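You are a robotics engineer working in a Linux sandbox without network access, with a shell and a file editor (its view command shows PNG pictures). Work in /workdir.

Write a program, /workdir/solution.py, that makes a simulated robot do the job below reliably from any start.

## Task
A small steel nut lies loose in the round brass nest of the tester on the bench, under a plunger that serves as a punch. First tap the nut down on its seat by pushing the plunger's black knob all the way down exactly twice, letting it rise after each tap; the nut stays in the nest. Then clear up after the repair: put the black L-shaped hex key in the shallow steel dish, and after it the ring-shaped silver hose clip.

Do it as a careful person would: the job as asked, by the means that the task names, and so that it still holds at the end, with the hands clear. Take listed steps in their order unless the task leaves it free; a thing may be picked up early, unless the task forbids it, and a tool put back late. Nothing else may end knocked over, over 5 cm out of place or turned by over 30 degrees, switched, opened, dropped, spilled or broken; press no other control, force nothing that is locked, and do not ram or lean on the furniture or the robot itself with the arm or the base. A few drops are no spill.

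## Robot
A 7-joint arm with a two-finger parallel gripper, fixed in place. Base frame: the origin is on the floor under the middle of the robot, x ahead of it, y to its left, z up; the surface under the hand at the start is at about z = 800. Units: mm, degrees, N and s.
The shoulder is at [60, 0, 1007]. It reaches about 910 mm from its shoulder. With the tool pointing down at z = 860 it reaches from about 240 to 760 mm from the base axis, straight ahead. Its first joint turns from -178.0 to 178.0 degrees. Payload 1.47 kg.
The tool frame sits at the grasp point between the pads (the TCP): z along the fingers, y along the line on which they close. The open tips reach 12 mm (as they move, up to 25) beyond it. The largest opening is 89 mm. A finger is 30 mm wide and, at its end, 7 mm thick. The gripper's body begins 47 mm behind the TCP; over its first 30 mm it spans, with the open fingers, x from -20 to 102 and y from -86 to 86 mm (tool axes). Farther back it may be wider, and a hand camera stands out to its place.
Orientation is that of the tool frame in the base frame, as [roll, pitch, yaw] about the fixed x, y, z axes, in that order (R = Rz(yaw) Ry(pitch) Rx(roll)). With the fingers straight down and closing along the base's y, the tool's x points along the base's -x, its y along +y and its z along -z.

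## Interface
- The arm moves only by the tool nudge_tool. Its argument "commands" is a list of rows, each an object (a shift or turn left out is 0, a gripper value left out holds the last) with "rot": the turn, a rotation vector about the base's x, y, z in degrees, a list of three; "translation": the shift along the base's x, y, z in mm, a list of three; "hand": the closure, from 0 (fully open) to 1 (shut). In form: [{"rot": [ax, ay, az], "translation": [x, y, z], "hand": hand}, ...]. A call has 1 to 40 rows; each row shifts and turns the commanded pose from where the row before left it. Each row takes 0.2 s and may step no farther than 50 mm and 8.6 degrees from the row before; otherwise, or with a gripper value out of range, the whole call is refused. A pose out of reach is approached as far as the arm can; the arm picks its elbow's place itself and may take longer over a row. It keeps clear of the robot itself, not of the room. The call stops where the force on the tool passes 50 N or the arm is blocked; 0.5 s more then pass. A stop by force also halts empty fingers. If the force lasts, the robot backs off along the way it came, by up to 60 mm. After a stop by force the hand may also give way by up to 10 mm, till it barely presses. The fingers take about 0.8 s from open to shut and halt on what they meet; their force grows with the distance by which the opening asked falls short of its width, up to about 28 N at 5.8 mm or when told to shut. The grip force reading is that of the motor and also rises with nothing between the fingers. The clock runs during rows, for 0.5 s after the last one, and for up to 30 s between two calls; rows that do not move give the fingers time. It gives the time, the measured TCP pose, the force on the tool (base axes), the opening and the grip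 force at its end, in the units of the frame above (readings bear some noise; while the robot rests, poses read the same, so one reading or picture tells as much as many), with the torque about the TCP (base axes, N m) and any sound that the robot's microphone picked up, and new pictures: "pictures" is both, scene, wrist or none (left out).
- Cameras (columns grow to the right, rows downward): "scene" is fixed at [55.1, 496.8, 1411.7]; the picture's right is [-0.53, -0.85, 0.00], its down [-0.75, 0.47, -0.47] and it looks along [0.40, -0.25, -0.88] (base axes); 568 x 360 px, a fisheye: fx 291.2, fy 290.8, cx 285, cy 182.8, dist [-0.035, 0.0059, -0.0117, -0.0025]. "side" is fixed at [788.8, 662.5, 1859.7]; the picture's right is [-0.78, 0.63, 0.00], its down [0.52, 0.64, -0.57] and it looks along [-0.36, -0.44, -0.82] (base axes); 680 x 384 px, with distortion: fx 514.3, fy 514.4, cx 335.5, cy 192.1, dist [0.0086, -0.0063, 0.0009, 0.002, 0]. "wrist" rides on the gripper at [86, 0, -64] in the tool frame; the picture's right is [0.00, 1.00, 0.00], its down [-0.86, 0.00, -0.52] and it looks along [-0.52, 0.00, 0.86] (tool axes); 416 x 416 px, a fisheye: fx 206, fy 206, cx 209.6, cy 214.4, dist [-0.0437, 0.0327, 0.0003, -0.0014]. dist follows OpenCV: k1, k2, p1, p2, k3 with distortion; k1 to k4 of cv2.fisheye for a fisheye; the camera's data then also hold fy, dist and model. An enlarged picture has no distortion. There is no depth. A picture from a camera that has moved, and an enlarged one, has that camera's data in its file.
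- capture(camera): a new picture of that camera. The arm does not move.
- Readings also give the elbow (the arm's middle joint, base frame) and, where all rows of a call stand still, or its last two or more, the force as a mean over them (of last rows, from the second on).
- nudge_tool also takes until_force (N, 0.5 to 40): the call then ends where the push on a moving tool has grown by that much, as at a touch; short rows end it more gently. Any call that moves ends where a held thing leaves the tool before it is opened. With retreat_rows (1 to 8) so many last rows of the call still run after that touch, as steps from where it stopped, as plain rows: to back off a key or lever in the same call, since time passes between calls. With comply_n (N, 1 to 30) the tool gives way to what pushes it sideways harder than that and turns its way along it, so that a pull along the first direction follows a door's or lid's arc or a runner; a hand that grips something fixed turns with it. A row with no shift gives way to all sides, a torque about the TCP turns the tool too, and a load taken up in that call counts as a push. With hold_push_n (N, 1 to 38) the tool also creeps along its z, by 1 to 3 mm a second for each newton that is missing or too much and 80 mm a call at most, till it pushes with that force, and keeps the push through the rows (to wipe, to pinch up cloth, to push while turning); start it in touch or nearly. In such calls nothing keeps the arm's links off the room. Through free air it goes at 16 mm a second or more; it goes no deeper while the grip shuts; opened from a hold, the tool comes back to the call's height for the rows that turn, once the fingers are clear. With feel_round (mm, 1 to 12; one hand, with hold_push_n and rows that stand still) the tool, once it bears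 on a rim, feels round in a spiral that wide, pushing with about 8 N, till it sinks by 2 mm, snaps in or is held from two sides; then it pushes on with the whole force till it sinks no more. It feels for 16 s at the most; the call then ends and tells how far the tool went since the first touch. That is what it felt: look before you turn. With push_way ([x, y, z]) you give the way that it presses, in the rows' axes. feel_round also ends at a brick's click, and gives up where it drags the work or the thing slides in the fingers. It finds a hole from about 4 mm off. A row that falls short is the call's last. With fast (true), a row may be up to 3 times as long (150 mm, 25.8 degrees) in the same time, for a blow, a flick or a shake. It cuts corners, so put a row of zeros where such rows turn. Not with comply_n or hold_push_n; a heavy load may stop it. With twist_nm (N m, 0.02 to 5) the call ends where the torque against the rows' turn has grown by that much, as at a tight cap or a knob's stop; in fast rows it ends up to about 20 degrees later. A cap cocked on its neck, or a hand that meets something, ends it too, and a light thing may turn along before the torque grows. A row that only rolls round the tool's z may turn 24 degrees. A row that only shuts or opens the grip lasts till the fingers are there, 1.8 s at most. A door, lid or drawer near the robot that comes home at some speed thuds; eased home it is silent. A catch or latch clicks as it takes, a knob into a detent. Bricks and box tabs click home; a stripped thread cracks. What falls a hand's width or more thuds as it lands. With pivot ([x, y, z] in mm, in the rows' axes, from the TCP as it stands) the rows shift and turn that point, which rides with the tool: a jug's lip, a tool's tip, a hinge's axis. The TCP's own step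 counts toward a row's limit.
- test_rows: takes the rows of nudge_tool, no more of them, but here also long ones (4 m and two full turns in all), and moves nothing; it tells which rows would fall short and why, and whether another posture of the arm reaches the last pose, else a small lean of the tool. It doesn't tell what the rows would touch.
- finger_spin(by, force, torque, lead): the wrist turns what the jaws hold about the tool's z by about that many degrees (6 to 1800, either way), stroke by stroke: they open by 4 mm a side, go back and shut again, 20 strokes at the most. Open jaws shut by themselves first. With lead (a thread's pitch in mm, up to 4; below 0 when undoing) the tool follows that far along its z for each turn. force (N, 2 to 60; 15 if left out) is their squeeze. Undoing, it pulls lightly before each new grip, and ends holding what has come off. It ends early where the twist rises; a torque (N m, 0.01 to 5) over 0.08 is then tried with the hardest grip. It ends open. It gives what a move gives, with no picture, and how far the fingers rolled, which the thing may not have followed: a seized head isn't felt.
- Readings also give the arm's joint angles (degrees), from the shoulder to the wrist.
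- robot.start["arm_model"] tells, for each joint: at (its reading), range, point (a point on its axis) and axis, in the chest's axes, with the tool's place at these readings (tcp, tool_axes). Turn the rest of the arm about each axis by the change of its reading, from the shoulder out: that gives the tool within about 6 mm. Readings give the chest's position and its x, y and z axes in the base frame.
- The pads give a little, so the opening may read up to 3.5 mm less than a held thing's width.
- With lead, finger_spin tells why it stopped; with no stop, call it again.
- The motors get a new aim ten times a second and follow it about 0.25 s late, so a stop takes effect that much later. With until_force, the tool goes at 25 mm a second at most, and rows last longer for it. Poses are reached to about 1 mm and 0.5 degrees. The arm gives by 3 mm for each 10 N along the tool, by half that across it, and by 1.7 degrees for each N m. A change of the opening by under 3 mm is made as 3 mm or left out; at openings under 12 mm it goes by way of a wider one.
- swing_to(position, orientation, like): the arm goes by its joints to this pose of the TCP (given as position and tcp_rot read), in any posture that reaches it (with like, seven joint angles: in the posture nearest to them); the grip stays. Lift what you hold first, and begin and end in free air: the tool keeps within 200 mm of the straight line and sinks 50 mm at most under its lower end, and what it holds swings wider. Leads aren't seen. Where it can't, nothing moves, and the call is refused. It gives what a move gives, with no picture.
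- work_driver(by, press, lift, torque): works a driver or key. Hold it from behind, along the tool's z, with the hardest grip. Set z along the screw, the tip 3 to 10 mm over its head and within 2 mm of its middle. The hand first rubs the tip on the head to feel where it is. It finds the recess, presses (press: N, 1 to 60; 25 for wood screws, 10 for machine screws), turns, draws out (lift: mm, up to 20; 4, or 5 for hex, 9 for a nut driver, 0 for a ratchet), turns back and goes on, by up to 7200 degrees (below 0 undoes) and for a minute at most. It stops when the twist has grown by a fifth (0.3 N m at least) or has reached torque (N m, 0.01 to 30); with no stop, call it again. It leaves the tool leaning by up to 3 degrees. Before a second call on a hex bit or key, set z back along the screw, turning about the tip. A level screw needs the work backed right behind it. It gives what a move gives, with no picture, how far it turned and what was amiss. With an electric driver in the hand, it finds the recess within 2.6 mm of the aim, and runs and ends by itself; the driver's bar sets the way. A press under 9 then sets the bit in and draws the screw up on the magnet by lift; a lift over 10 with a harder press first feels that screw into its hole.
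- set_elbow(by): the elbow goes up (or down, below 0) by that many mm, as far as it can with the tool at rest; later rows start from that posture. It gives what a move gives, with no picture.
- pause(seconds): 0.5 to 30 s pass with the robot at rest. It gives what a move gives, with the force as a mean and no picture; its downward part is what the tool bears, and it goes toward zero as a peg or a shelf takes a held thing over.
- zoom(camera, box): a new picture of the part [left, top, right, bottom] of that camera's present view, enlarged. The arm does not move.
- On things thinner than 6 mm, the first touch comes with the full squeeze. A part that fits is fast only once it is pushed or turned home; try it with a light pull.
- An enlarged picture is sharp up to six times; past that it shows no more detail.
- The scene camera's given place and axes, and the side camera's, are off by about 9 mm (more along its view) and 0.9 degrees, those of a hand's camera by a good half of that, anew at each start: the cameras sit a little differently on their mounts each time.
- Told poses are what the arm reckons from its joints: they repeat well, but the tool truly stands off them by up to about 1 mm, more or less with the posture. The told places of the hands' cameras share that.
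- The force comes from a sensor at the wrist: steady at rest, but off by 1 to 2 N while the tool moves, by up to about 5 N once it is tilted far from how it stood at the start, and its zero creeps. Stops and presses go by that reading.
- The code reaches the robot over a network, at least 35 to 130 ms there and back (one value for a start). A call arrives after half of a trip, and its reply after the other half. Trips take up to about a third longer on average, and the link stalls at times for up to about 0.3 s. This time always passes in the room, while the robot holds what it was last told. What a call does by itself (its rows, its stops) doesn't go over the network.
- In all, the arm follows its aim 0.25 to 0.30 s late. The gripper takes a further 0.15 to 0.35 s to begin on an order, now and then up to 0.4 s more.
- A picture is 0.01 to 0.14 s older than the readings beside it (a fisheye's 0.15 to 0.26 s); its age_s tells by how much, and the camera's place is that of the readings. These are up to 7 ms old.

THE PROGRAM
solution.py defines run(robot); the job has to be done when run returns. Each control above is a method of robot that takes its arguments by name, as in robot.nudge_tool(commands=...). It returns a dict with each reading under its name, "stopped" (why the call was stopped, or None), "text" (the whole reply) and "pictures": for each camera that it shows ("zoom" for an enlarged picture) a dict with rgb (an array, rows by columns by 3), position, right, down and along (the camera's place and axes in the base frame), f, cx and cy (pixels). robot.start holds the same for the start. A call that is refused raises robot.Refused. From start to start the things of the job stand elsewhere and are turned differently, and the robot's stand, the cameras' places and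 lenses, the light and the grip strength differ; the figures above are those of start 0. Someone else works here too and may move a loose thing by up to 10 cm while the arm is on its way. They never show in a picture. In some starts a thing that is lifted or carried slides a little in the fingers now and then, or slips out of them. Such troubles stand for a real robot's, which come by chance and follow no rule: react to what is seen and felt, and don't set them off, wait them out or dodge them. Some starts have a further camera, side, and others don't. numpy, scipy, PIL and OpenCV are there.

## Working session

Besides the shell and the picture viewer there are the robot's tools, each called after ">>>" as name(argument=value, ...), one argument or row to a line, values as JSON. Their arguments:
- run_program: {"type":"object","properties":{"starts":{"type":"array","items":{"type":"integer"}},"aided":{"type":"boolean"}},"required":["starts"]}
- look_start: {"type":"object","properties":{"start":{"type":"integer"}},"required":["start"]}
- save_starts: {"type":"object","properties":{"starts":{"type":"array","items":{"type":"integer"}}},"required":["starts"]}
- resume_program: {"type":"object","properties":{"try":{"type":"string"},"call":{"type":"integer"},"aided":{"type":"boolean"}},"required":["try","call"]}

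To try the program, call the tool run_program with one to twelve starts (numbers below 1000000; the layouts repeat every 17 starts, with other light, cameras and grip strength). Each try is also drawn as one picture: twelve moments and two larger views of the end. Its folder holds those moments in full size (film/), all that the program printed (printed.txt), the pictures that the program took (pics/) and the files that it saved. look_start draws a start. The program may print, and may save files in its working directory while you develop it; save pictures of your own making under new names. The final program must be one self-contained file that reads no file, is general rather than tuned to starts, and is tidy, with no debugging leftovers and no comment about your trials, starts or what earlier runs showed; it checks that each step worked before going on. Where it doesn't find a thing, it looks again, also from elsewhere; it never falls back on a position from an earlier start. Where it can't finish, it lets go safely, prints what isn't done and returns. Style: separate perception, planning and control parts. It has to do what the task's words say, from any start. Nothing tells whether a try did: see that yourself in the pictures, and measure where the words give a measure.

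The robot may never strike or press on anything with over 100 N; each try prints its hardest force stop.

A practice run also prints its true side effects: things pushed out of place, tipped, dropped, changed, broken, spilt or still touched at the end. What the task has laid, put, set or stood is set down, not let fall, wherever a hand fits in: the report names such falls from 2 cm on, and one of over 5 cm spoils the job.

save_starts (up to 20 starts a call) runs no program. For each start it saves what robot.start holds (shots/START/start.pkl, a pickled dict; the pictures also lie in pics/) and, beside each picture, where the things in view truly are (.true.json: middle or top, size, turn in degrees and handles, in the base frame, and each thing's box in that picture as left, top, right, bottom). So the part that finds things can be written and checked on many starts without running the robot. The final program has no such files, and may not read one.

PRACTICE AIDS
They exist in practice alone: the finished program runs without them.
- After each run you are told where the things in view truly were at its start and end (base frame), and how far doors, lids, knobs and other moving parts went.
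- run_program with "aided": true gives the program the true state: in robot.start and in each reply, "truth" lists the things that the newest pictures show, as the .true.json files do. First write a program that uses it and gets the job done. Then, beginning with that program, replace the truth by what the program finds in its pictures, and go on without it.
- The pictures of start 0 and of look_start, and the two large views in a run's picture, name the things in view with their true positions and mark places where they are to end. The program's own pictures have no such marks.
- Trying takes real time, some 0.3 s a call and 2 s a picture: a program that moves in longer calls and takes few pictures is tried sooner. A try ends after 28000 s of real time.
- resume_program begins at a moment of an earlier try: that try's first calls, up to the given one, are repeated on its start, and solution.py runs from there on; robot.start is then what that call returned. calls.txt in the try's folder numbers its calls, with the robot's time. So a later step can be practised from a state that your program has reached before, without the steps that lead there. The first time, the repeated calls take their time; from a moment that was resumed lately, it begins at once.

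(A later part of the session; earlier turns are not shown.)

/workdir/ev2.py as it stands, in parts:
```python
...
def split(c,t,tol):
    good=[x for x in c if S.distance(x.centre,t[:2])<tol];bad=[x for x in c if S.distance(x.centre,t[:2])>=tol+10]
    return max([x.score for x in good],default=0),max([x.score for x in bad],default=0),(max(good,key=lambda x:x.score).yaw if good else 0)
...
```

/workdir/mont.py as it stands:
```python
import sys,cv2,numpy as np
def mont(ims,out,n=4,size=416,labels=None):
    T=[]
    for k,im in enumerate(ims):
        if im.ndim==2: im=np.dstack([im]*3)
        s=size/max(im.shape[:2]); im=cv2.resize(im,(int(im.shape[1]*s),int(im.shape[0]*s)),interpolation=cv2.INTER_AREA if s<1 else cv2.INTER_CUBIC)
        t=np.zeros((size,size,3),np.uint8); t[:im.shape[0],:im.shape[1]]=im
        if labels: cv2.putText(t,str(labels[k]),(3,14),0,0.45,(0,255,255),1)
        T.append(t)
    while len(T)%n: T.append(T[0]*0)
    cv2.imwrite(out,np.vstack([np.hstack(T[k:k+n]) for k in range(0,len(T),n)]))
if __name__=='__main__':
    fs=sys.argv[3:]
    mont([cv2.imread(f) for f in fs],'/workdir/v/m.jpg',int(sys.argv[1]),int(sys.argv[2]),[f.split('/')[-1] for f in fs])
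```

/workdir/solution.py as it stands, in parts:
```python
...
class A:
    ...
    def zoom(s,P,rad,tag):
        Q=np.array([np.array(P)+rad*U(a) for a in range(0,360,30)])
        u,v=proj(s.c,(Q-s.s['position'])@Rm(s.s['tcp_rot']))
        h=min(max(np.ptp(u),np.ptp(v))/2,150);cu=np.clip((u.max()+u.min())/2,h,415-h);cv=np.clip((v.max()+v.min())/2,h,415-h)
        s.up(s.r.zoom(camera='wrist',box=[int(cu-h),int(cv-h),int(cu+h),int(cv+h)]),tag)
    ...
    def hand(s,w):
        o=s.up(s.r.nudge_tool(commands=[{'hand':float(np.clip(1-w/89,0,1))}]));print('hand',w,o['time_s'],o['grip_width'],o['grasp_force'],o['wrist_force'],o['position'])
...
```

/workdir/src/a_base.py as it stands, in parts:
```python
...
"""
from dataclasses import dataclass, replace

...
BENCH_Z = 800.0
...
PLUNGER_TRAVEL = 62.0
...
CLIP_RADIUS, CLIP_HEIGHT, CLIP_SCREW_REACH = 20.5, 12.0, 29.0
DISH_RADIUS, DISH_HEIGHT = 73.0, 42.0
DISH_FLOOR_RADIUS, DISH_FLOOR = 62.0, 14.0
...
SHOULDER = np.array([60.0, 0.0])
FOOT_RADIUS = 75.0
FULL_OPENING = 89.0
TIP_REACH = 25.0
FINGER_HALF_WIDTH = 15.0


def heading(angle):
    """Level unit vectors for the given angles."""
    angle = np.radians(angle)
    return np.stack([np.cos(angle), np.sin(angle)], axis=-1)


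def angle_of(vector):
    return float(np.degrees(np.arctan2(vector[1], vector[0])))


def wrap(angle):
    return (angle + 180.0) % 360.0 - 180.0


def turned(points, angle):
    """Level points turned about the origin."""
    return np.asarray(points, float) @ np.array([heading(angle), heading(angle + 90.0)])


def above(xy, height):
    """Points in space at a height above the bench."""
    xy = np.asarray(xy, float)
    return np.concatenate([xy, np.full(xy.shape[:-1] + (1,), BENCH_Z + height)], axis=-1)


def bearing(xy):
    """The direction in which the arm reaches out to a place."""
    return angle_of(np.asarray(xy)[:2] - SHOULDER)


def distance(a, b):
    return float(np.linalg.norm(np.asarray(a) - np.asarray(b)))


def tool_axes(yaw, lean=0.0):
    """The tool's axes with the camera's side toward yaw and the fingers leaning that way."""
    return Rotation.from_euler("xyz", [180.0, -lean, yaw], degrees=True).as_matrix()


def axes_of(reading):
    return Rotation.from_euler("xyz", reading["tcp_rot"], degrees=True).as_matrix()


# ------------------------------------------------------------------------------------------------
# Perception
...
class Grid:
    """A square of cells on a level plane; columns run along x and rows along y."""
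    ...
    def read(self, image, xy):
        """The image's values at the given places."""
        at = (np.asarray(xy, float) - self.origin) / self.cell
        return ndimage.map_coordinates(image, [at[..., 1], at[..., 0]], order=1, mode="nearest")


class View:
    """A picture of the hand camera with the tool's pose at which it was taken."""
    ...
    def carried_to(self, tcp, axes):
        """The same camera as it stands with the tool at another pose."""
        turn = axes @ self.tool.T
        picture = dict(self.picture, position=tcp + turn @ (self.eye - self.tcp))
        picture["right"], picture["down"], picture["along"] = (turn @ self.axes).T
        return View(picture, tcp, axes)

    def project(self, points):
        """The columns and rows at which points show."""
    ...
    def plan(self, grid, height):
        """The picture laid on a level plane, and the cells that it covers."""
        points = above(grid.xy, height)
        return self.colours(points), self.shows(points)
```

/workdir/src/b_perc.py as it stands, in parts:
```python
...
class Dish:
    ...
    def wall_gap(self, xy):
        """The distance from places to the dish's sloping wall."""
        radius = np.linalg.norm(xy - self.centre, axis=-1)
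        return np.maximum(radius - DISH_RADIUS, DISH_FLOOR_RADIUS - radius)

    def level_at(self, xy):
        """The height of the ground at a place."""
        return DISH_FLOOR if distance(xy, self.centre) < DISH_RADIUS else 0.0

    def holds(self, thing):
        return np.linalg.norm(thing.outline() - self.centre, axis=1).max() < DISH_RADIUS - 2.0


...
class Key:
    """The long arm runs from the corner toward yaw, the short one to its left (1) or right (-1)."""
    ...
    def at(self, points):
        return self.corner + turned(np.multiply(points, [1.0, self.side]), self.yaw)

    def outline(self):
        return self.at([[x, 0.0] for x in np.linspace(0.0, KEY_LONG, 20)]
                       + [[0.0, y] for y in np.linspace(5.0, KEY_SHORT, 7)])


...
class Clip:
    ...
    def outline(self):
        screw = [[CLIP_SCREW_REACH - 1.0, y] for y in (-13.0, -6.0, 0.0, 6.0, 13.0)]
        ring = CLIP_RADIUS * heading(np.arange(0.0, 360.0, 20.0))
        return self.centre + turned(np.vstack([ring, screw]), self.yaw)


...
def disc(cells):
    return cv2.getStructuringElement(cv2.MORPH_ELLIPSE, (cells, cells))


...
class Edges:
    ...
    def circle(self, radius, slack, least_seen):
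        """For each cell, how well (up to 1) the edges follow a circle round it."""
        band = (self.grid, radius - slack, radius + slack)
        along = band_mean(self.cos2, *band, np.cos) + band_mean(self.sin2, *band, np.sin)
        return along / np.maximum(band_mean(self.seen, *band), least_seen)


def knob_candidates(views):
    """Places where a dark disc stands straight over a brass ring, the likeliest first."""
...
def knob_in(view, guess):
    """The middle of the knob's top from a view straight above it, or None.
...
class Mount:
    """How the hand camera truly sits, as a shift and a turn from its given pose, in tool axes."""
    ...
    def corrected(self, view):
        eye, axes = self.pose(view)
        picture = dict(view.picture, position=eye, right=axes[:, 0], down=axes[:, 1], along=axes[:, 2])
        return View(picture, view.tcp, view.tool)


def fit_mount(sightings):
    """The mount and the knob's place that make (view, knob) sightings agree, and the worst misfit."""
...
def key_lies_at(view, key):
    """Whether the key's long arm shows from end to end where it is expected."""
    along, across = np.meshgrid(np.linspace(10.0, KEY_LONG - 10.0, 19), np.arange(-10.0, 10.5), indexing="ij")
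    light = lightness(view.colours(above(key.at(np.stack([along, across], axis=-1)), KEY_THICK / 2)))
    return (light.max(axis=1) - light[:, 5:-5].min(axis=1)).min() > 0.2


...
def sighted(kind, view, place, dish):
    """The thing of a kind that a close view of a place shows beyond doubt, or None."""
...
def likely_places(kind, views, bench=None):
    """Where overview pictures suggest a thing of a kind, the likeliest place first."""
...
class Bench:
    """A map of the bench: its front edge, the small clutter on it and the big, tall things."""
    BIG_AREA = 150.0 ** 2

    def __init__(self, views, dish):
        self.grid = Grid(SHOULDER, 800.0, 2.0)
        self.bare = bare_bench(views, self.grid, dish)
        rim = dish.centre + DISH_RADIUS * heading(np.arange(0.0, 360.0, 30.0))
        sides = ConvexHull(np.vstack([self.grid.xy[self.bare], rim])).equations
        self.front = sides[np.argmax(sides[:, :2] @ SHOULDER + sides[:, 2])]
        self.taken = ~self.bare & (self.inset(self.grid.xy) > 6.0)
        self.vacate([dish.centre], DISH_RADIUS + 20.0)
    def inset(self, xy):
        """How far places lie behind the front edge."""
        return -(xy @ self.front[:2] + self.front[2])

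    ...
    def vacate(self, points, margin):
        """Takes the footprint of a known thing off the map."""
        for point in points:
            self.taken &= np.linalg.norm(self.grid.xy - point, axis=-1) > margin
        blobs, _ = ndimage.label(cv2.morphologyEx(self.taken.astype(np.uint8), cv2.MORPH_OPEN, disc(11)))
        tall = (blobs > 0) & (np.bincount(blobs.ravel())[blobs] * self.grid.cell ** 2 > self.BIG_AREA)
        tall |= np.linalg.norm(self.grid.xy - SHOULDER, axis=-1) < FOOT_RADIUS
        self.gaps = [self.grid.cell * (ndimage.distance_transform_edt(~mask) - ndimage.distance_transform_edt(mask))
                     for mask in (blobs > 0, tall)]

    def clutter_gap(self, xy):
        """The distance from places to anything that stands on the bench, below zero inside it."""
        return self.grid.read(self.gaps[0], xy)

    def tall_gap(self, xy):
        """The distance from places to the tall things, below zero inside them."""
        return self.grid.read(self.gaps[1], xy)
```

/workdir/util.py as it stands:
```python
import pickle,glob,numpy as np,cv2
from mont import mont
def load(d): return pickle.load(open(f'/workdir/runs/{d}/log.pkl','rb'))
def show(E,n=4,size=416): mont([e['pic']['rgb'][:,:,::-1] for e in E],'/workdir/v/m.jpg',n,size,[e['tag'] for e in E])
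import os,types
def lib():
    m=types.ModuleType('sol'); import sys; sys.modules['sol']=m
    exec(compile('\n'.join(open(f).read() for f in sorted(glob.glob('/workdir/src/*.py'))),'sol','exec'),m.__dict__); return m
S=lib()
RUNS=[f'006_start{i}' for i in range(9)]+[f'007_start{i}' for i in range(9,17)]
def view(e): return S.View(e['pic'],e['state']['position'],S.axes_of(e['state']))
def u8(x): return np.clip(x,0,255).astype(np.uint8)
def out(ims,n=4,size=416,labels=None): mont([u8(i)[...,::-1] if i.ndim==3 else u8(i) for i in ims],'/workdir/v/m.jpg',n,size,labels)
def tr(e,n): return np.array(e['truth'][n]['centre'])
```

View /workdir/v/m.jpg

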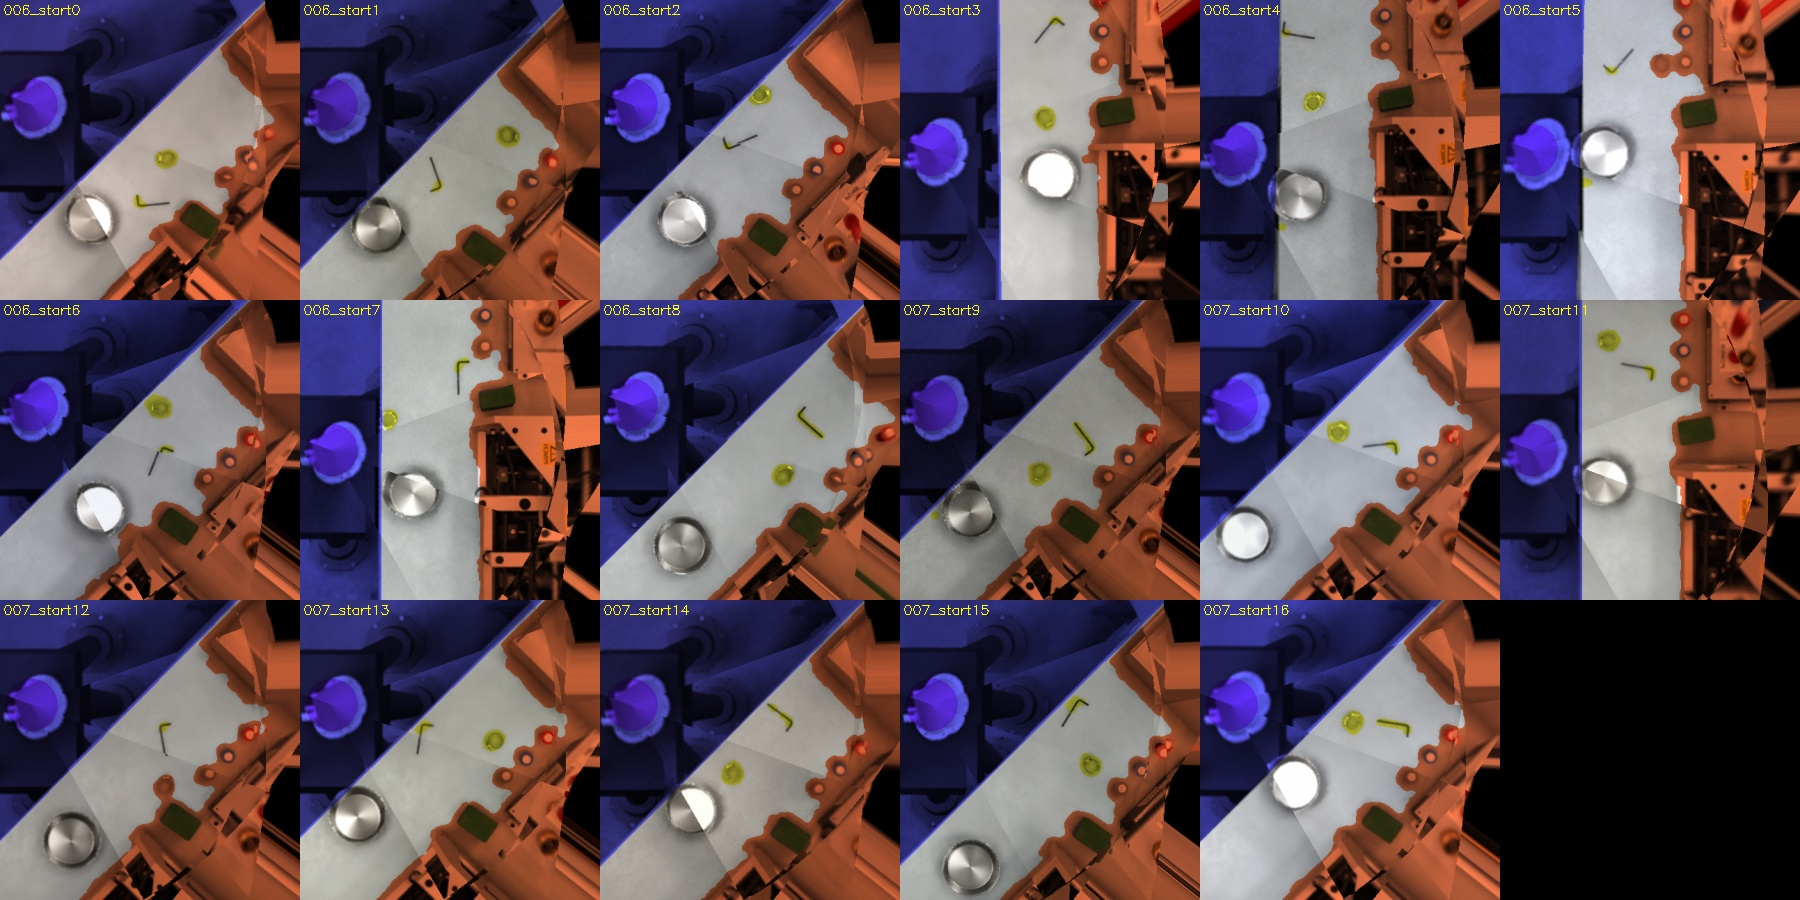

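```bash
cd /workdir && python3 - <<'E'
s=open('src/b_perc.py').read()
i=s.index('        blobs, _ = ndimage.label(cv2.morphologyEx(self.taken');j=s.index('    def clutter_gap')
s=s[:i]+'''        clutter = cv2.morphologyEx(self.taken.astype(np.uint8), cv2.MORPH_OPEN, disc(11))
        tall = clutter & cv2.dilate(cv2.erode(clutter, disc(41)), disc(65))
        tall |= np.linalg.norm(self.grid.xy - SHOULDER, axis=-1) < FOOT_RADIUS
        self.gaps = [self.grid.cell * (ndimage.distance_transform_edt(1 - mask) - ndimage.distance_transform_edt(mask))
                     for mask in (clutter, tall)]

'''+s[j:]
s=s.replace('''the small clutter on it and the big, tall things."""
    BIG_AREA = 150.0 ** 2
''','''the clutter on it, and the broad things, which count as tall."""
''')
open('src/b_perc.py','w').write(s)
s=open('src/a_base.py').read()
s=s.replace("FINGER_HALF_WIDTH = 15.0\n","FINGER_HALF_WIDTH, FINGER_THICK = 15.0, 10.0\nCAMERA_PLACE = np.array([86.0, 0.0, -64.0])\n")
open('src/a_base.py','w').write(s)
E
cat > src/c_plan.py <<'E'

# ------------------------------------------------------------------------------------------------
# Planning
# ------------------------------------------------------------------------------------------------

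TRAVEL_HEIGHT = 275.0
NEAREST_REACH = 200.0
MOST_TWIST = 150.0
KNOB_LEAN = 45.0


@dataclass(frozen=True)
class Pose:
    """A pose of the hand. With no twist and no lean it points down, its camera away from the shoulder."""
    xy: np.ndarray
    height: float
    twist: float = 0.0
    lean: float = 0.0

    @classmethod
    def of(cls, position, axes):
        outward = bearing(position)
        lean = angle_of([-axes[2, 2], axes[:2, 2] @ heading(outward)])
        return cls(position[:2], position[2] - BENCH_Z, -angle_of(axes[:, 0] @ tool_axes(outward, lean)), lean)

    @property
    def position(self):
        return above(self.xy, self.height)

    @property
    def yaw(self):
        return bearing(self.xy) + self.twist

    @property
    def axes(self):
        return tool_axes(bearing(self.xy), self.lean) @ Rotation.from_euler("z", -self.twist, degrees=True).as_matrix()

    def at_height(self, height):
        return replace(self, height=height)

    def on_bench(self, points):
        """Where level points that ride with the upright hand are."""
        return self.xy + turned(points, self.yaw)

    def in_hand(self, points):
        return turned(points - self.xy, -self.yaw)


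@dataclass(frozen=True)
class Hold:
    """How a thing is gripped: the opening, the rise after the tips touch down, and its width once held."""
    opening: float
    rise: float
    narrowest: float
    widest: float

    def fits(self, width):
        return self.narrowest < width < self.widest


HOLDS = {Key: Hold(28.0, -2.5, 4.5, 9.0), Clip: Hold(64.0, 4.0, 36.0, 55.0)}


def arc(start, goal):
    """Poses from one to another on a sweep round the shoulder."""
    ends = np.array([[bearing(p.xy), distance(p.xy, SHOULDER), p.height, p.twist, p.lean] for p in (start, goal)])
    sweep, out, up, twist, lean = np.abs(ends[1] - ends[0])
    length = np.linalg.norm([np.radians(sweep) * ends[:, 1].max(), out, up])
    steps = np.linspace(*ends, int(max(length / 40.0, (sweep + twist + lean) / 8.0)) + 2)[1:]
    return [Pose(SHOULDER + radius * heading(angle), *rest) for angle, radius, *rest in steps]


def knob_search_pose(direction):
    return Pose(SHOULDER + 430.0 * heading(direction), 470.0, lean=KNOB_LEAN)


def knob_view_pose(knob, rise, twist):
    """A pose that puts the camera straight above the knob."""
    pose = Pose(knob[:2], 0.0, twist, KNOB_LEAN)
    for _ in range(3):
        position = knob + [0.0, 0.0, rise] - pose.axes @ CAMERA_PLACE
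        pose = replace(pose, xy=position[:2], height=position[2] - BENCH_Z)
    return pose


def knob_pose(knob, short, rise):
    """The leaning hand, short of the knob's middle and above its top."""
    return Pose(knob[:2] - short * heading(bearing(knob)), knob[2] - BENCH_Z + rise, lean=KNOB_LEAN)


def survey_poses(middle, radius, spread):
    return [Pose(SHOULDER + radius * heading(middle + turn), 410.0) for turn in range(-spread, spread + 1, 28)]


def close_view_pose(place, twist=0.0):
    """A pose from which the camera looks down on a place."""
    xy = place - 65.0 * heading(bearing(place) + twist)
    return Pose(SHOULDER + max(distance(xy, SHOULDER), NEAREST_REACH) * heading(bearing(xy)), TRAVEL_HEIGHT, twist)


def finger_points(opening):
    """The fingertips' footprint, in the hand's level frame."""
    return np.array([[x, side * (opening / 2 + y)] for x in np.linspace(-FINGER_HALF_WIDTH, FINGER_HALF_WIDTH, 5)
                     for y in (0.0, FINGER_THICK) for side in (1, -1)])


def body_points(opening):
    """The outline of the gripper's body and its camera, in the hand's level frame."""
    wide = opening / 2 + 45.0
    half = [[-38.0, 0.0], [-35.0, 35.0], [-20.0, wide], [20.0, wide], [38.0, 35.0], [70.0, 25.0], [104.0, 25.0]]
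    return np.vstack([half, np.multiply(half, [1.0, -1.0])])


def shortfall(gaps, wanted):
    """By how much the smallest gap is narrower than wanted."""
    return max(wanted - float(np.min(gaps)), 0.0)


def awkwardness(poses, opening, bench):
    """The cost of the hand coming near tall things or near the shoulder."""
    body = body_points(opening)
    return (shortfall(bench.tall_gap(np.array([pose.on_bench(body) for pose in poses])), 30.0)
            + 2.0 * shortfall([distance(pose.xy, SHOULDER) for pose in poses], NEAREST_REACH))


def grip_sites(thing):
    """(place, yaw, cost) of the ways to take a thing between the fingers."""
    if isinstance(thing, Key):
        return [(thing.at([along, 0.0]), thing.yaw, 0.4 * abs(along - 41.0)) for along in range(23, 72, 6)]
    across_screw = (thing.centre + (CLIP_SCREW_REACH - CLIP_RADIUS) / 2 * heading(thing.yaw), thing.yaw + 90.0, 30.0)
    return [(thing.centre, thing.yaw + turn, (turn / 8.0) ** 2) for turn in range(-40, 41, 10)] + [across_screw]


def grips_for(thing, bench, dish, failed):
    """Poses above a thing from which to grip it, the roomiest first and those that have failed last."""
    opening, options = HOLDS[type(thing)].opening, []
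    for xy, yaw, cost in grip_sites(thing):
        for twist in wrap(yaw - bearing(xy) + np.array([0.0, 180.0])):
            pose = Pose(xy, TRAVEL_HEIGHT, twist)
            fingers = pose.on_bench(finger_points(opening))
            cramped = shortfall(bench.clutter_gap(fingers), 5.0) + 3.0 * shortfall(dish.wall_gap(fingers), 8.0)
            repeats = sum(distance(xy, old.xy) < 10.0 and abs(twist - old.twist) < 20.0 for old in failed)
            total = cost + cramped + awkwardness([pose], opening, bench) + abs(twist) / 40.0 + 15.0 * repeats
            options.append((total, pose))
    return [pose for _, pose in sorted(options, key=lambda option: option[0]) if abs(pose.twist) < MOST_TWIST]


def spot_in_dish(load, width, twist, dish, contents):
    """The cost and the pose that keep a held outline and the opened fingers clearest of wall and contents."""
    points, options = np.vstack([load, finger_points(width + 12.0)]), []
    for xy in Grid(dish.centre, 36.0, 4.0).xy.reshape(-1, 2):
        pose = Pose(xy, 0.0, twist)
        places = pose.on_bench(points)
        wall = DISH_FLOOR_RADIUS - np.linalg.norm(places - dish.centre, axis=1)
        cost = 3.0 * shortfall(wall, 4.0) + 0.2 * shortfall(wall, 15.0)
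        for thing in contents:
            gaps = np.linalg.norm(places[:, None] - thing.outline(), axis=-1)
            cost += 2.0 * shortfall(gaps, 6.0) + 0.2 * shortfall(gaps, 15.0)
        options.append((cost, pose))
    return min(options, key=lambda option: option[0])


def bowed_path(start, goal, bow):
    """Level poses from one to another on a curve that bulges sideways by the bow."""
    count = int(max((distance(start.xy, goal.xy) + 2 * abs(bow)) / 18.0, abs(goal.twist - start.twist) / 5.0)) + 2
    aside = 4.0 * bow * heading(angle_of(goal.xy - start.xy) + 90.0)
    return [Pose(start.xy + share * (goal.xy - start.xy) + share * (1.0 - share) * aside, 0.0,
                 start.twist + share * (goal.twist - start.twist)) for share in np.linspace(0.0, 1.0, count)]


def raised_over_things(path, load, bench, dish, least):
    """The path at the lowest heights at which the load passes over whatever is beneath it."""
    places = np.array([pose.on_bench(load) for pose in path])
    over_dish = np.linalg.norm(places - dish.centre, axis=-1).min(axis=1) < DISH_RADIUS + 15.0
    over_clutter = bench.clutter_gap(places).min(axis=1) < 15.0
    needed = np.maximum(np.select([over_dish, over_clutter], [DISH_HEIGHT + 18.0, 48.0], 0.0), least)
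    gone = np.cumsum([0.0, *np.linalg.norm(np.diff(places, axis=0), axis=-1).max(axis=1)])
    heights = (needed - np.abs(gone[:, None] - gone)).max(axis=1)
    return [pose.at_height(TIP_REACH + height) for pose, height in zip(path, heights)]


def carry_path(start, load, width, bench, dish, contents, least):
    """Poses that bring a held outline over a spot in the dish, low and clear of tall things and the edge."""
    low_parts, options = np.vstack([load, finger_points(width)]), []
    for twist in np.arange(-135.0, 136.0, 15.0):
        cost, goal = spot_in_dish(load, width, twist, dish, contents)
        for bow in (0.0, -35.0, 35.0, -70.0, 70.0, -110.0, 110.0):
            path = bowed_path(start, goal, bow)
            places = np.array([pose.on_bench(low_parts) for pose in path])
            exposure = np.maximum(110.0 - bench.inset(places).min(axis=1), 0.0).sum() / 60.0
            squeeze = awkwardness(path, width, bench) + shortfall(bench.tall_gap(places), 15.0)
            lasting = np.mean([awkwardness([pose], width, bench) for pose in path[::-3]])
            options.append((cost + exposure + squeeze + 2.0 * lasting + 0.3 * len(path), path))
    return raised_over_things(min(options, key=lambda option: option[0])[1], low_parts, bench, dish, least)
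E
cat > src/d_control.py <<'E'

# ------------------------------------------------------------------------------------------------
# Control
# ------------------------------------------------------------------------------------------------

class Unfinished(Exception):
    """The job cannot go on."""


class Arm:
    """Moves the hand through poses and takes its pictures.

    The robot takes steps from the pose last commanded, so that pose is tracked here as the aim.
    """

    def __init__(self, robot):
        self.robot = robot
        self.reading = robot.start
        self.aim = (self.position, self.axes)
        self.camera = View(robot.start["pictures"]["wrist"], *self.aim)
        self.mount = Mount()

    @property
    def position(self):
        return np.array(self.reading["position"], float)

    @property
    def axes(self):
        return Rotation.from_euler("xyz", self.reading["tcp_rot"], degrees=True).as_matrix()

    @property
    def pose(self):
        return Pose.of(*self.aim)

    @property
    def height(self):
        return self.position[2] - BENCH_Z

    @property
    def width(self):
        return self.reading["grip_width"]

    @property
    def upward_force(self):
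        return self.reading["wrist_force"][2]

    def rows_through(self, poses, step):
        rows, (position, axes) = [], self.aim
        for pose in poses:
            shift, turn = pose.position - position, Rotation.from_matrix(pose.axes @ axes.T).as_rotvec(degrees=True)
            count = int(max(np.linalg.norm(shift) / step, np.linalg.norm(turn) / 8.3)) + 1
            rows += [{"translation": (shift / count).tolist(), "rot": (turn / count).tolist()}] * count
            position, axes = pose.position, pose.axes
        return rows

    def follow(self, poses, step=42.0, **guard):
        """Moves through poses; false if a touch, a blockage or a lost load stopped the hand."""
        rows = self.rows_through(poses, step) + [{}]
        for first in range(0, len(rows), 40):
            self.reading = self.robot.nudge_tool(commands=rows[first:first + 40], **guard)
            if self.reading["stopped"]:
                turning = any(np.linalg.norm(row["rot"]) > 0.5 for row in rows[:-1])
                reset = turning or "measured" in self.reading["stopped"]
                self.aim = (self.position, self.axes if reset else poses[-1].axes)
                return False
        self.aim = (poses[-1].position, poses[-1].axes)
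        return True

    def arrived(self):
        """Whether the unloaded hand is at its aim; if not, the aim becomes its true pose."""
        turn = Rotation.from_matrix(self.axes @ self.aim[1].T).magnitude()
        if distance(self.position, self.aim[0]) < 2.5 and np.degrees(turn) < 1.5:
            return True
        self.aim = (self.position, self.axes)
        return False

    def reaches(self, poses):
        return not self.robot.test_rows(commands=self.rows_through(poses, 200.0)[:40]).get("would fall short")

    def unfold(self, pose):
        """Swings from any posture to a pose with the elbow up and the wrist unwound; false if it can't."""
        orientation = Rotation.from_matrix(pose.axes).as_euler("xyz", degrees=True)
        try:
            self.reading = self.robot.swing_to(position=pose.position.tolist(), orientation=orientation.tolist(),
                                               like=[bearing(pose.xy), -20, 0, 100, 0, 50, 0])
        except self.robot.Refused:
            return False
        self.aim = (self.position, self.axes)
        return not self.reading["stopped"]

    def raise_elbow(self):
        with suppress(self.robot.Refused):
            self.reading = self.robot.set_elbow(by=150)

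    def to_height(self, height, step=42.0, **guard):
        return self.follow([self.pose.at_height(height)], step, **guard)

    def rise(self):
        """Goes straight up to where the hand is clear of everything on the bench."""
        if self.pose.height < TRAVEL_HEIGHT - 5.0:
            start = self.pose
            heights = np.minimum(start.height + np.array([5.0, 15.0, 35.0, TRAVEL_HEIGHT]), TRAVEL_HEIGHT)
            if not self.follow([start.at_height(height) for height in heights]):
                self.to_height(TRAVEL_HEIGHT)

    def travel(self, goal):
        """Goes to a pose high above the bench; false if it doesn't get there."""
        self.rise()
        return any(self.follow(arc(self.pose, goal)) and self.arrived() for _ in range(2))

    def touch_down(self, level, force):
        """Lowers the hand till it meets something, and tells how far above the level the tips then are."""
        start, ground = self.pose, level + TIP_REACH
        heights = np.arange(min(ground + 12.0, start.height - 3.0), ground - 18.0, -3.0)
        self.follow([start.at_height(height) for height in heights], 10.0, until_force=force)
        return self.height - ground

    def open_to(self, width):
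        self.reading = self.robot.nudge_tool(commands=[{"hand": float(np.clip(1.0 - width / FULL_OPENING, 0, 1))}])

    def view_of(self, picture):
        return self.mount.corrected(View(picture, self.position, self.axes))

    def look(self):
        return self.view_of(self.robot.capture(camera="wrist")["pictures"]["wrist"])

    def look_at(self, point, reach):
        """An enlarged picture of what lies within a reach of a point."""
        ring = above(point[:2] + reach * heading(np.arange(0.0, 360.0, 30.0)), point[2] - BENCH_Z)
        pixels = np.array(self.camera.carried_to(self.position, self.axes).project(ring))
        size = np.array(self.camera.rgb.shape[1::-1]) - 1
        half = min(np.ptp(pixels, axis=1).max(), size.min() * 0.7) / 2
        middle = np.clip((pixels.min(axis=1) + pixels.max(axis=1)) / 2, half, size - half)
        box = [int(edge) for edge in (*(middle - half), *(middle + half))]
        return self.view_of(self.robot.zoom(camera="wrist", box=box)["pictures"]["zoom"])
E
cat > src/e_job.py <<'E'

# ------------------------------------------------------------------------------------------------
# The job
# ------------------------------------------------------------------------------------------------

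class Tester:
    """Finds the plunger's knob and pushes it."""
    TIP_SHORT, TIP_DROP = 7.0, 28.0
    SEAT_FORCE = 13.0

    def __init__(self, arm):
        self.arm = arm
        self.knob = self.find()
        self.calibrate_camera()

    def find(self):
        if not any(self.arm.unfold(knob_search_pose(direction)) for direction in (35, 0, -35, 70, -70)):
            raise Unfinished("the arm can't unfold")
        if self.arm.width < FULL_OPENING - 3.0:
            self.arm.open_to(FULL_OPENING)
        views = []
        for directions in ((35, 0, -35), (-60, -18, 18, 60)):
            for direction in directions:
                self.arm.travel(knob_search_pose(direction))
                views.append(self.arm.look())
            for guess in knob_candidates(views):
                sighting = self.sight(guess, 180.0, 0.0)
                if sighting:
                    return sighting[1]
        raise Unfinished("the plunger's knob wasn't found")

    def sight(self, guess, rise, twist):
        """(view, knob) as seen from straight above, or None."""
        pose = knob_view_pose(guess, rise, twist)
        if not (self.arm.reaches(arc(self.arm.pose, pose)) and self.arm.travel(pose)):
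            return None
        view = self.arm.look_at(guess, 55.0)
        knob = knob_in(view, guess)
        return None if knob is None else (view, knob)

    def calibrate_camera(self):
        """Learns how the camera sits on the hand by viewing the knob with the wrist turned both ways."""
        stands = ((180.0, -50.0), (215.0, 0.0), (180.0, 50.0), (170.0, 0.0))
        sightings = list(filter(None, (self.sight(self.knob, *stand) for stand in stands)))
        if len(sightings) > 1:
            mount, knob, misfit = fit_mount(sightings)
            if misfit < 4.0:
                self.arm.mount, self.knob = mount, knob

    def push(self):
        """Pushes the knob down till it resists and lets it up; true if it went its whole travel."""
        touch = knob_pose(self.knob, self.TIP_SHORT, self.TIP_DROP)
        self.arm.travel(touch.at_height(touch.height + 17.0))
        unloaded = self.arm.upward_force
        for depth in np.arange(PLUNGER_TRAVEL - 14.0, PLUNGER_TRAVEL + 30.0, 7.0):
            moved = self.arm.follow([touch.at_height(touch.height - depth)], step=8.0)
            resists = self.arm.upward_force - unloaded > self.SEAT_FORCE or not moved
            if resists:
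                break
        travel = touch.height - self.arm.height
        self.arm.follow([touch.at_height(touch.height + 17.0)], step=10.0)
        return resists and travel > PLUNGER_TRAVEL - 12.0

    def has_risen(self):
        for short, rise in ((45.0, 75.0), (50.0, 95.0), (40.0, 65.0)):
            self.arm.travel(knob_pose(self.knob, short, rise))
            knob = knob_in(self.arm.look_at(self.knob, 55.0), self.knob)
            if knob is not None and distance(knob, self.knob) < 12.0:
                return True
        return False

    def tap(self):
        if self.arm.width > 1.0:
            self.arm.open_to(0.0)
        for _ in range(2):
            tapped = self.push()
            if not self.has_risen():
                raise Unfinished("the plunger wasn't seen to rise")
            if tapped:
                return
        raise Unfinished("the plunger didn't go all the way down")


class Clearing:
    """Finds the loose things on the bench and puts them in the dish."""
    ATTEMPTS = 14

    def __init__(self, arm, direction):
        self.arm, self.direction = arm, direction
        self.dish = self.bench = None
        self.contents = []
        self.overview = self.survey(300.0, 56)
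        self.dish = self.find(Dish)
        self.bench = Bench(self.overview, self.dish)

    def survey(self, radius, spread):
        views = []
        for pose in survey_poses(self.direction, radius, spread):
            self.arm.travel(pose)
            views.append(self.arm.look())
        return views

    def leads(self, kind, expected):
        """(place, twist) of the close looks to take for a thing, from the likeliest to a fresh search."""
        if expected is None:
            yield from ((place, 0.0) for place in likely_places(kind, self.overview, self.bench))
        else:
            for twist in (0.0, 70.0):
                yield expected, twist
                yield from ((place, twist) for place in likely_places(kind, [self.arm.look()], self.bench)[:2])
        for radius, twist in ((380.0, 0.0), (240.0, -70.0)):
            yield from ((place, twist) for place in likely_places(kind, self.survey(radius, 70), self.bench))

    def find(self, kind, expected=None):
        for place, twist in self.leads(kind, expected):
            self.arm.travel(close_view_pose(place, twist))
            thing = self.inspect(kind, place)
            if thing and distance(thing.centre, place) > 55.0:
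                self.arm.travel(close_view_pose(thing.centre, twist))
                thing = self.inspect(kind, thing.centre)
            if thing:
                return thing
        raise Unfinished(f"the {kind.NAME} wasn't found")

    def inspect(self, kind, place):
        view = self.arm.look_at(above(place, 0.0), 140.0)
        if self.dish and distance(place, self.dish.centre) < 50.0:
            self.dish = sighted(Dish, view, place, None) or self.dish
        return sighted(kind, view, place, self.dish)

    def pick_up(self, thing, grip, trusted):
        """Comes down round a thing and grips it; true if it is then between the fingers."""
        arm, hold, level = self.arm, HOLDS[type(thing)], self.dish.level_at(grip.xy)
        arm.open_to(hold.opening)
        if not (arm.to_height(TIP_REACH + 90.0) and abs(arm.touch_down(level, 3.0)) < 9.0):
            return False
        if isinstance(thing, Key) and not trusted and not key_lies_at(arm.look(), thing):
            return False
        arm.to_height(arm.height + hold.rise)
        arm.open_to(0.0)
        if hold.fits(arm.width):
            return True
        arm.open_to(max(hold.opening, arm.width + 8.0))
        return False

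    def approach(self, thing, failed):
        """Brings the hand above the best grip that it can come down on, and returns that grip."""
        for grip in grips_for(thing, self.bench, self.dish, failed):
            if self.arm.travel(grip):
                self.arm.raise_elbow()
                if self.arm.reaches(arc(grip, grip.at_height(TIP_REACH - 5.0))):
                    return grip
        raise Unfinished(f"the {thing.NAME} is out of reach")

    def dish_is_below(self):
        """Checks from above the dish that it is still there, and finds it anew if not."""
        known = self.dish
        self.dish = sighted(Dish, self.arm.look(), known.centre, None) or self.find(Dish, known.centre)
        return distance(self.dish.centre, known.centre) < 6.0

    def deliver(self, load, hold):
        """Carries a held outline to the dish and sets it down there; ends early if it slips out."""
        arm, least = self.arm, 22.0
        for _ in range(5):
            path = carry_path(arm.pose, load, arm.width, self.bench, self.dish, self.contents, least)
            guard = {"until_force": 10.0} if awkwardness(path, arm.width, self.bench) > 15.0 else {}
            carried = arm.follow(path[:1], 12.0) and hold.fits(arm.width) and arm.follow(path[1:], **guard)
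            if carried and hold.fits(arm.width) and self.dish_is_below():
                if arm.pose.height > path[-1].height + 5.0:
                    arm.travel(path[-1].at_height(TRAVEL_HEIGHT))
                if arm.touch_down(DISH_FLOOR, 4.0) < 15.0:
                    arm.open_to(arm.width + 12.0)
                    return
            if not arm.still_holds(hold):
                return
            least += 40.0
        raise Unfinished("the way into the dish is blocked")

    def put_away(self, kind):
        """Picks and places a thing till it is seen to lie in the dish."""
        thing, failed = self.find(kind), []
        self.bench.vacate(thing.outline(), 16.0)
        for _ in range(self.ATTEMPTS):
            if self.dish.holds(thing):
                break
            grip = self.approach(thing, failed)
            if self.pick_up(thing, grip, trusted=len(failed) > 2):
                self.deliver(grip.in_hand(thing.outline()), HOLDS[kind])
            else:
                failed.append(grip)
            thing = self.find(kind, self.arm.pose.xy)
        if not self.dish.holds(thing):
            raise Unfinished(f"the {kind.NAME} couldn't be brought to the dish")
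        self.contents.append(thing)

    def check(self, kind):
        if not self.dish.holds(self.find(kind, self.dish.centre)):
            raise Unfinished(f"the {kind.NAME} is no longer in the dish")


def withdraw(arm):
    """Sets down anything still held and leaves the hand open above the bench."""
    if arm.gripping and arm.width > 3.0:
        arm.touch_down(0.0, 4.0)
        arm.open_to(arm.width + 12.0)
    arm.rise()
    arm.open_to(FULL_OPENING)


def run(robot):
    arm = Arm(robot)
    to_do = ["the first tap", "the second tap", "the hex key in the dish", "the hose clip in the dish"]
    try:
        tester = Tester(arm)
        for _ in range(2):
            tester.tap()
            to_do.pop(0)
        clearing = Clearing(arm, bearing(tester.knob))
        for kind in (Key, Clip):
            clearing.put_away(kind)
            to_do.pop(0)
        to_do.append("the hex key in the dish")
        clearing.check(Key)
        print("Done: the nut is tapped twice, and the hex key and the hose clip lie in the dish.")
    except (Unfinished, robot.Refused) as trouble:
        print(f"Not done: {', '.join(to_do)} ({trouble}).")
    finally:
        with suppress(robot.Refused):
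            withdraw(arm)
E
python3 - <<'E'
s=open('/workdir/src/d_control.py').read()
s=s.replace('''0, 1))}])

''','''0, 1))}])
        self.gripping = width == 0.0

    def still_holds(self, hold):
        """Gives the fingers time to close on nothing, then checks their opening."""
        self.reading = self.robot.pause(seconds=1.0)
        return hold.fits(self.width)

''').replace("        self.mount = Mount()\n","        self.mount = Mount()\n        self.gripping = False\n")
open('/workdir/src/d_control.py','w').write(s)
s=open('/workdir/src/a_base.py').read()
s=s.replace("from dataclasses","from contextlib import suppress\nfrom dataclasses")
s=s.replace('''def axes_of(reading):
    return Rotation.from_euler("xyz", reading["tcp_rot"], degrees=True).as_matrix()


''','')
open('/workdir/src/a_base.py','w').write(s)
s=open('/workdir/util.py').read()
s=s.replace("S.axes_of(e['state'])","S.Rotation.from_euler('xyz',e['state']['tcp_rot'],degrees=True).as_matrix()")
open('/workdir/util.py','w').write(s)
E
cat > trace.py <<'E'


# ---- development trace ----
import pickle as _pk, traceback as _tb
_LOG=[];_OUT=[]
np.set_printoptions(precision=1,suppress=True,linewidth=250)
def _p(*a): _OUT.append(' '.join(str(x) for x in a))
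def _f(x):
    if isinstance(x,(float,np.floating)): return '%.2f'%x
    if isinstance(x,(list,tuple)): return '['+','.join(_f(y) for y in (x if len(x)<5 else [x[0],x[len(x)//2],x[-1],len(x)]))+']'
    if hasattr(x,'__dataclass_fields__') and not isinstance(x,type): return type(x).__name__+'('+','.join(_f(getattr(x,k)) for k in x.__dataclass_fields__)+')'
    if isinstance(x,type): return x.__name__
    if isinstance(x,np.ndarray): return str(x) if x.size<8 else 'arr'
    if x is None or isinstance(x,(int,str,bool,np.bool_,np.integer)): return str(x)
    return '_'
def _w(fn):
    def g(*a,**k):
        r=fn(*a,**k);_p('*',fn.__name__,' '.join(s for s in map(_f,a[:3]) if s!='_')[:90],'->',_f(r));return r
    return g
for _n in 'knob_candidates knob_in fit_mount sighted likely_places key_lies_at carry_path'.split(): globals()[_n]=_w(globals()[_n])
for _c,_ns in ((Arm,'touch_down reaches still_holds'),(Tester,'push has_risen'),(Clearing,'pick_up approach dish_is_below')):
    for _n in _ns.split(): setattr(_c,_n,_w(getattr(_c,_n)))
class _R:
    def __init__(s,r): s.r=r;s.start=r.start;s.Refused=r.Refused;s.s=r.start;s.n=0
    def __getattr__(s,n):
        def g(**k):
            s.n+=1
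            try: o=getattr(s.r,n)(**k)
            except s.Refused as e: _p(s.n,n,'REFUSED',e);raise
            if 'position' in o:
                s.s=o;_p(s.n,n[:5],len(k.get('commands',[])),k.get('until_force',''),'t',o['time_s'],np.array(o['position']),np.round(o['tcp_rot']),'F',np.array(o['wrist_force']),'w',o['grip_width'],np.round(o['joint angles']).astype(int),('STOP '+o['stopped'][:110]) if o['stopped'] else '',*[o[q] for q in o if 'sound' in q or 'heard' in q])
            elif n=='test_rows': _p(s.n,n,list(o),o['text'][:200].replace('\n',' '))
            for p in (o.get('pictures') or {}).values():
                _p(s.n,n,'pic',len(_LOG));_LOG.append(dict(tag=f'{len(_LOG)} {n}',pic=p,state={q:v for q,v in s.s.items() if q!='pictures'}))
            return o
        return g
_run=run
def run(robot):
    try: _run(_R(robot))
    except Exception: print(_tb.format_exc()[-900:])
    finally: _pk.dump(_LOG,open('log.pkl','wb'));open('trace.txt','w').write('\n'.join(_OUT)+'\n')
E
cat > build.sh <<'E'
#!/bin/bash
# usage: build.sh [trace]
cd /workdir
python3 - "$1" <<'P'
import glob,sys
s='\n'.join(open(f).read() for f in sorted(glob.glob('src/*.py')))
if sys.argv[1]=='trace': s+=open('trace.py').read()
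open('solution.py','w').write(s)
P
python3 -c "import solution" && wc -l solution.py
E
mv trace.py devtrace.txt; sed -i 's/trace.py/devtrace.txt/' build.sh; chmod +x build.sh; ./build.sh trace
cat > ev4.py <<'E'
from util import *
import time
ims=[];lab=[]
for r in RUNS:
    L=load(r);E=[e for e in L if e['tag']=='survey'];V=[view(e) for e in E]
    dish=S.Dish(S.likely_places(S.Dish,V)[0],1);b=S.Bench(V,dish)
    g=S.Grid((330,190) if S.angle_of(-b.front[:2])>20 else (380,-90),330,1.5)
    w=np.array([np.linalg.norm(g.xy-v.eye[:2],axis=-1)+1e4*~v.plan(g,0)[1] for v in V]).argmin(0)
    im=np.choose(w[...,None],[v.plan(g,0)[0] for v in V]);cont=[];D=[]
    for n,K,col in(('hex key',S.Key,(255,0,0)),('hose clip',S.Clip,(0,0,255))):
        e=[e for e in L if e['tag']==n+' first'][0];t=S.sighted(K,view(e),tr(e,n)[:2],dish)
        b.vacate(t.outline(),16);gp=S.grips_for(t,b,dish,[])[0];wd=6.4 if K is S.Key else 42;t0=time.time()
        ld=gp.in_hand(t.outline());P=S.carry_path(gp,ld,wd,b,dish,cont,22)
        print(r,n,'tw %.0f->%.0f awk %.0f/%.0f n%d t%.2f'%(gp.twist,P[-1].twist,S.awkwardness([gp],S.HOLDS[K].opening,b),S.awkwardness(P,wd,b),len(P),time.time()-t0),[round(p.height-25) for p in P[::3]])
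        if K is S.Key: cont=[S.Key(P[-1].on_bench(gp.in_hand(t.corner)),t.yaw+P[-1].yaw-gp.yaw,t.side)]
        for p in (P[0],P[-1]): D.append((np.vstack([p.on_bench(x) for x in(ld,S.body_points(wd),S.finger_points(wd))]),col))
        D.append((np.array([p.xy for p in P]),col));D.append((np.array([p.on_bench([104,0]) for p in P]),(col[0],200,col[2])))
    im[b.clutter_gap(g.xy)<0]*=[1,1,.5];im[b.tall_gap(g.xy)<0]*=[1,.7,1];im=u8(im).copy()
    for P,c in D:
        for p in P: cv2.circle(im,tuple(int(x) for x in (p-g.origin)/g.cell),2,c,-1)
    ims.append(im);lab.append(r)
out(ims,6,330,lab)
E
python3 ev4.py
```

```text
1147 solution.py
006_start0 hex key tw 135->45 awk 36/24 n20 t0.63 [22, 22, 48, 60, 60, 60, 60]
006_start0 hose clip tw -31->-45 awk 0/0 n18 t1.31 [22, 22, 22, 41, 60, 60]
006_start1 hex key tw 35->60 awk 0/0 n18 t0.46 [22, 22, 30, 60, 60, 60]
006_start1 hose clip tw 20->-15 awk 20/21 n26 t1.08 [22, 22, 22, 22, 22, 22, 41, 60, 60]
006_start2 hex key tw -42->-135 awk 0/0 n21 t0.44 [22, 22, 22, 22, 60, 60, 60]
006_start2 hose clip tw 149->135 awk 0/0 n33 t1.23 [22, 22, 22, 22, 22, 22, 22, 31, 60, 60, 60]
006_start3 hex key tw -5->-105 awk 0/0 n24 t0.45 [22, 22, 22, 48, 48, 48, 60, 60]
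006_start3 hose clip tw 86->105 awk 0/0 n11 t1.10 [22, 40, 60, 60]
006_start4 hex key tw 69->120 awk 0/0 n34 t0.74 [22, 22, 22, 32, 48, 48, 48, 22, 43, 60, 60, 60]
006_start4 hose clip tw -9->15 awk 0/0 n21 t1.22 [22, 22, 22, 22, 60, 60, 60]
006_start5 hex key tw -4->-120 awk 0/1 n25 t0.39 [22, 22, 22, 22, 35, 60, 60, 60, 60]
006_start5 hose clip tw -117->-135 awk 44/44 n18 t0.96 [48, 22, 22, 24, 60, 60]
006_start6 hex key tw -92->-90 awk 0/0 n13 t0.47 [22, 22, 60, 60, 60]
006_start6 hose clip tw -1->-90 awk 0/4 n24 t1.42 [22, 22, 22, 22, 22, 44, 60, 60]
006_start7 hex key tw -60->-105 awk 9/9 n26 t0.66 [22, 22, 22, 22, 22, 30, 60, 60, 60]
006_start7 hose clip tw -30->-15 awk 14/14 n20 t1.13 [22, 22, 22, 45, 60, 60, 60]
006_start8 hex key tw 34->135 awk 0/0 n28 t0.62 [22, 22, 48, 48, 22, 22, 22, 60, 60, 60]
006_start8 hose clip tw -95->30 awk 0/0 n27 t0.98 [22, 22, 22, 22, 22, 25, 60, 60, 60]
007_start9 hex key tw -138->-120 awk 0/0 n24 t0.62 [22, 22, 48, 48, 48, 60, 60, 60]
007_start9 hose clip tw 79->135 awk 0/0 n15 t1.05 [22, 22, 39, 60, 60]
007_start10 hex key tw -23->-135 awk 0/0 n31 t0.63 [22, 22, 22, 22, 22, 22, 22, 44, 60, 60, 60]
007_start10 hose clip tw -65->-15 awk 0/0 n28 t1.38 [22, 22, 22, 22, 22, 22, 42, 60, 60, 60]
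007_start11 hex key tw -132->-135 awk 0/0 n24 t0.67 [22, 22, 22, 22, 22, 27, 60, 60]
007_start11 hose clip tw 44->120 awk 0/0 n32 t1.36 [22, 22, 22, 22, 22, 22, 22, 26, 60, 60, 60]
007_start12 hex key tw 65->135 awk 0/0 n26 t0.72 [22, 22, 22, 22, 22, 22, 22, 60, 60]
007_start12 hose clip tw -122->-135 awk 32/32 n28 t1.66 [22, 22, 22, 22, 22, 22, 60, 60, 60, 60]
007_start13 hex key tw 78->105 awk 0/0 n29 t0.63 [22, 22, 22, 22, 22, 22, 34, 60, 60, 60]
007_start13 hose clip tw -32->-105 awk 27/27 n27 t1.28 [22, 22, 22, 22, 22, 22, 25, 60, 60]
007_start14 hex key tw 32->-120 awk 0/0 n32 t0.60 [22, 22, 22, 22, 48, 48, 48, 60, 60, 60, 60]
007_start14 hose clip tw 31->-15 awk 0/0 n11 t1.25 [22, 60, 60, 60]
007_start15 hex key tw -61->-105 awk 0/0 n38 t0.70 [22, 22, 22, 48, 33, 22, 22, 22, 22, 30, 60, 60, 60]
007_start15 hose clip tw -146->-105 awk 2/3 n31 t1.47 [22, 22, 22, 22, 22, 22, 22, 25, 60, 60, 60]
007_start16 hex key tw 2->-90 awk 11/11 n20 t0.62 [22, 48, 48, 22, 60, 60, 60]
007_start16 hose clip tw -79->0 awk 0/0 n19 t1.30 [22, 22, 22, 24, 60, 60, 60]
```

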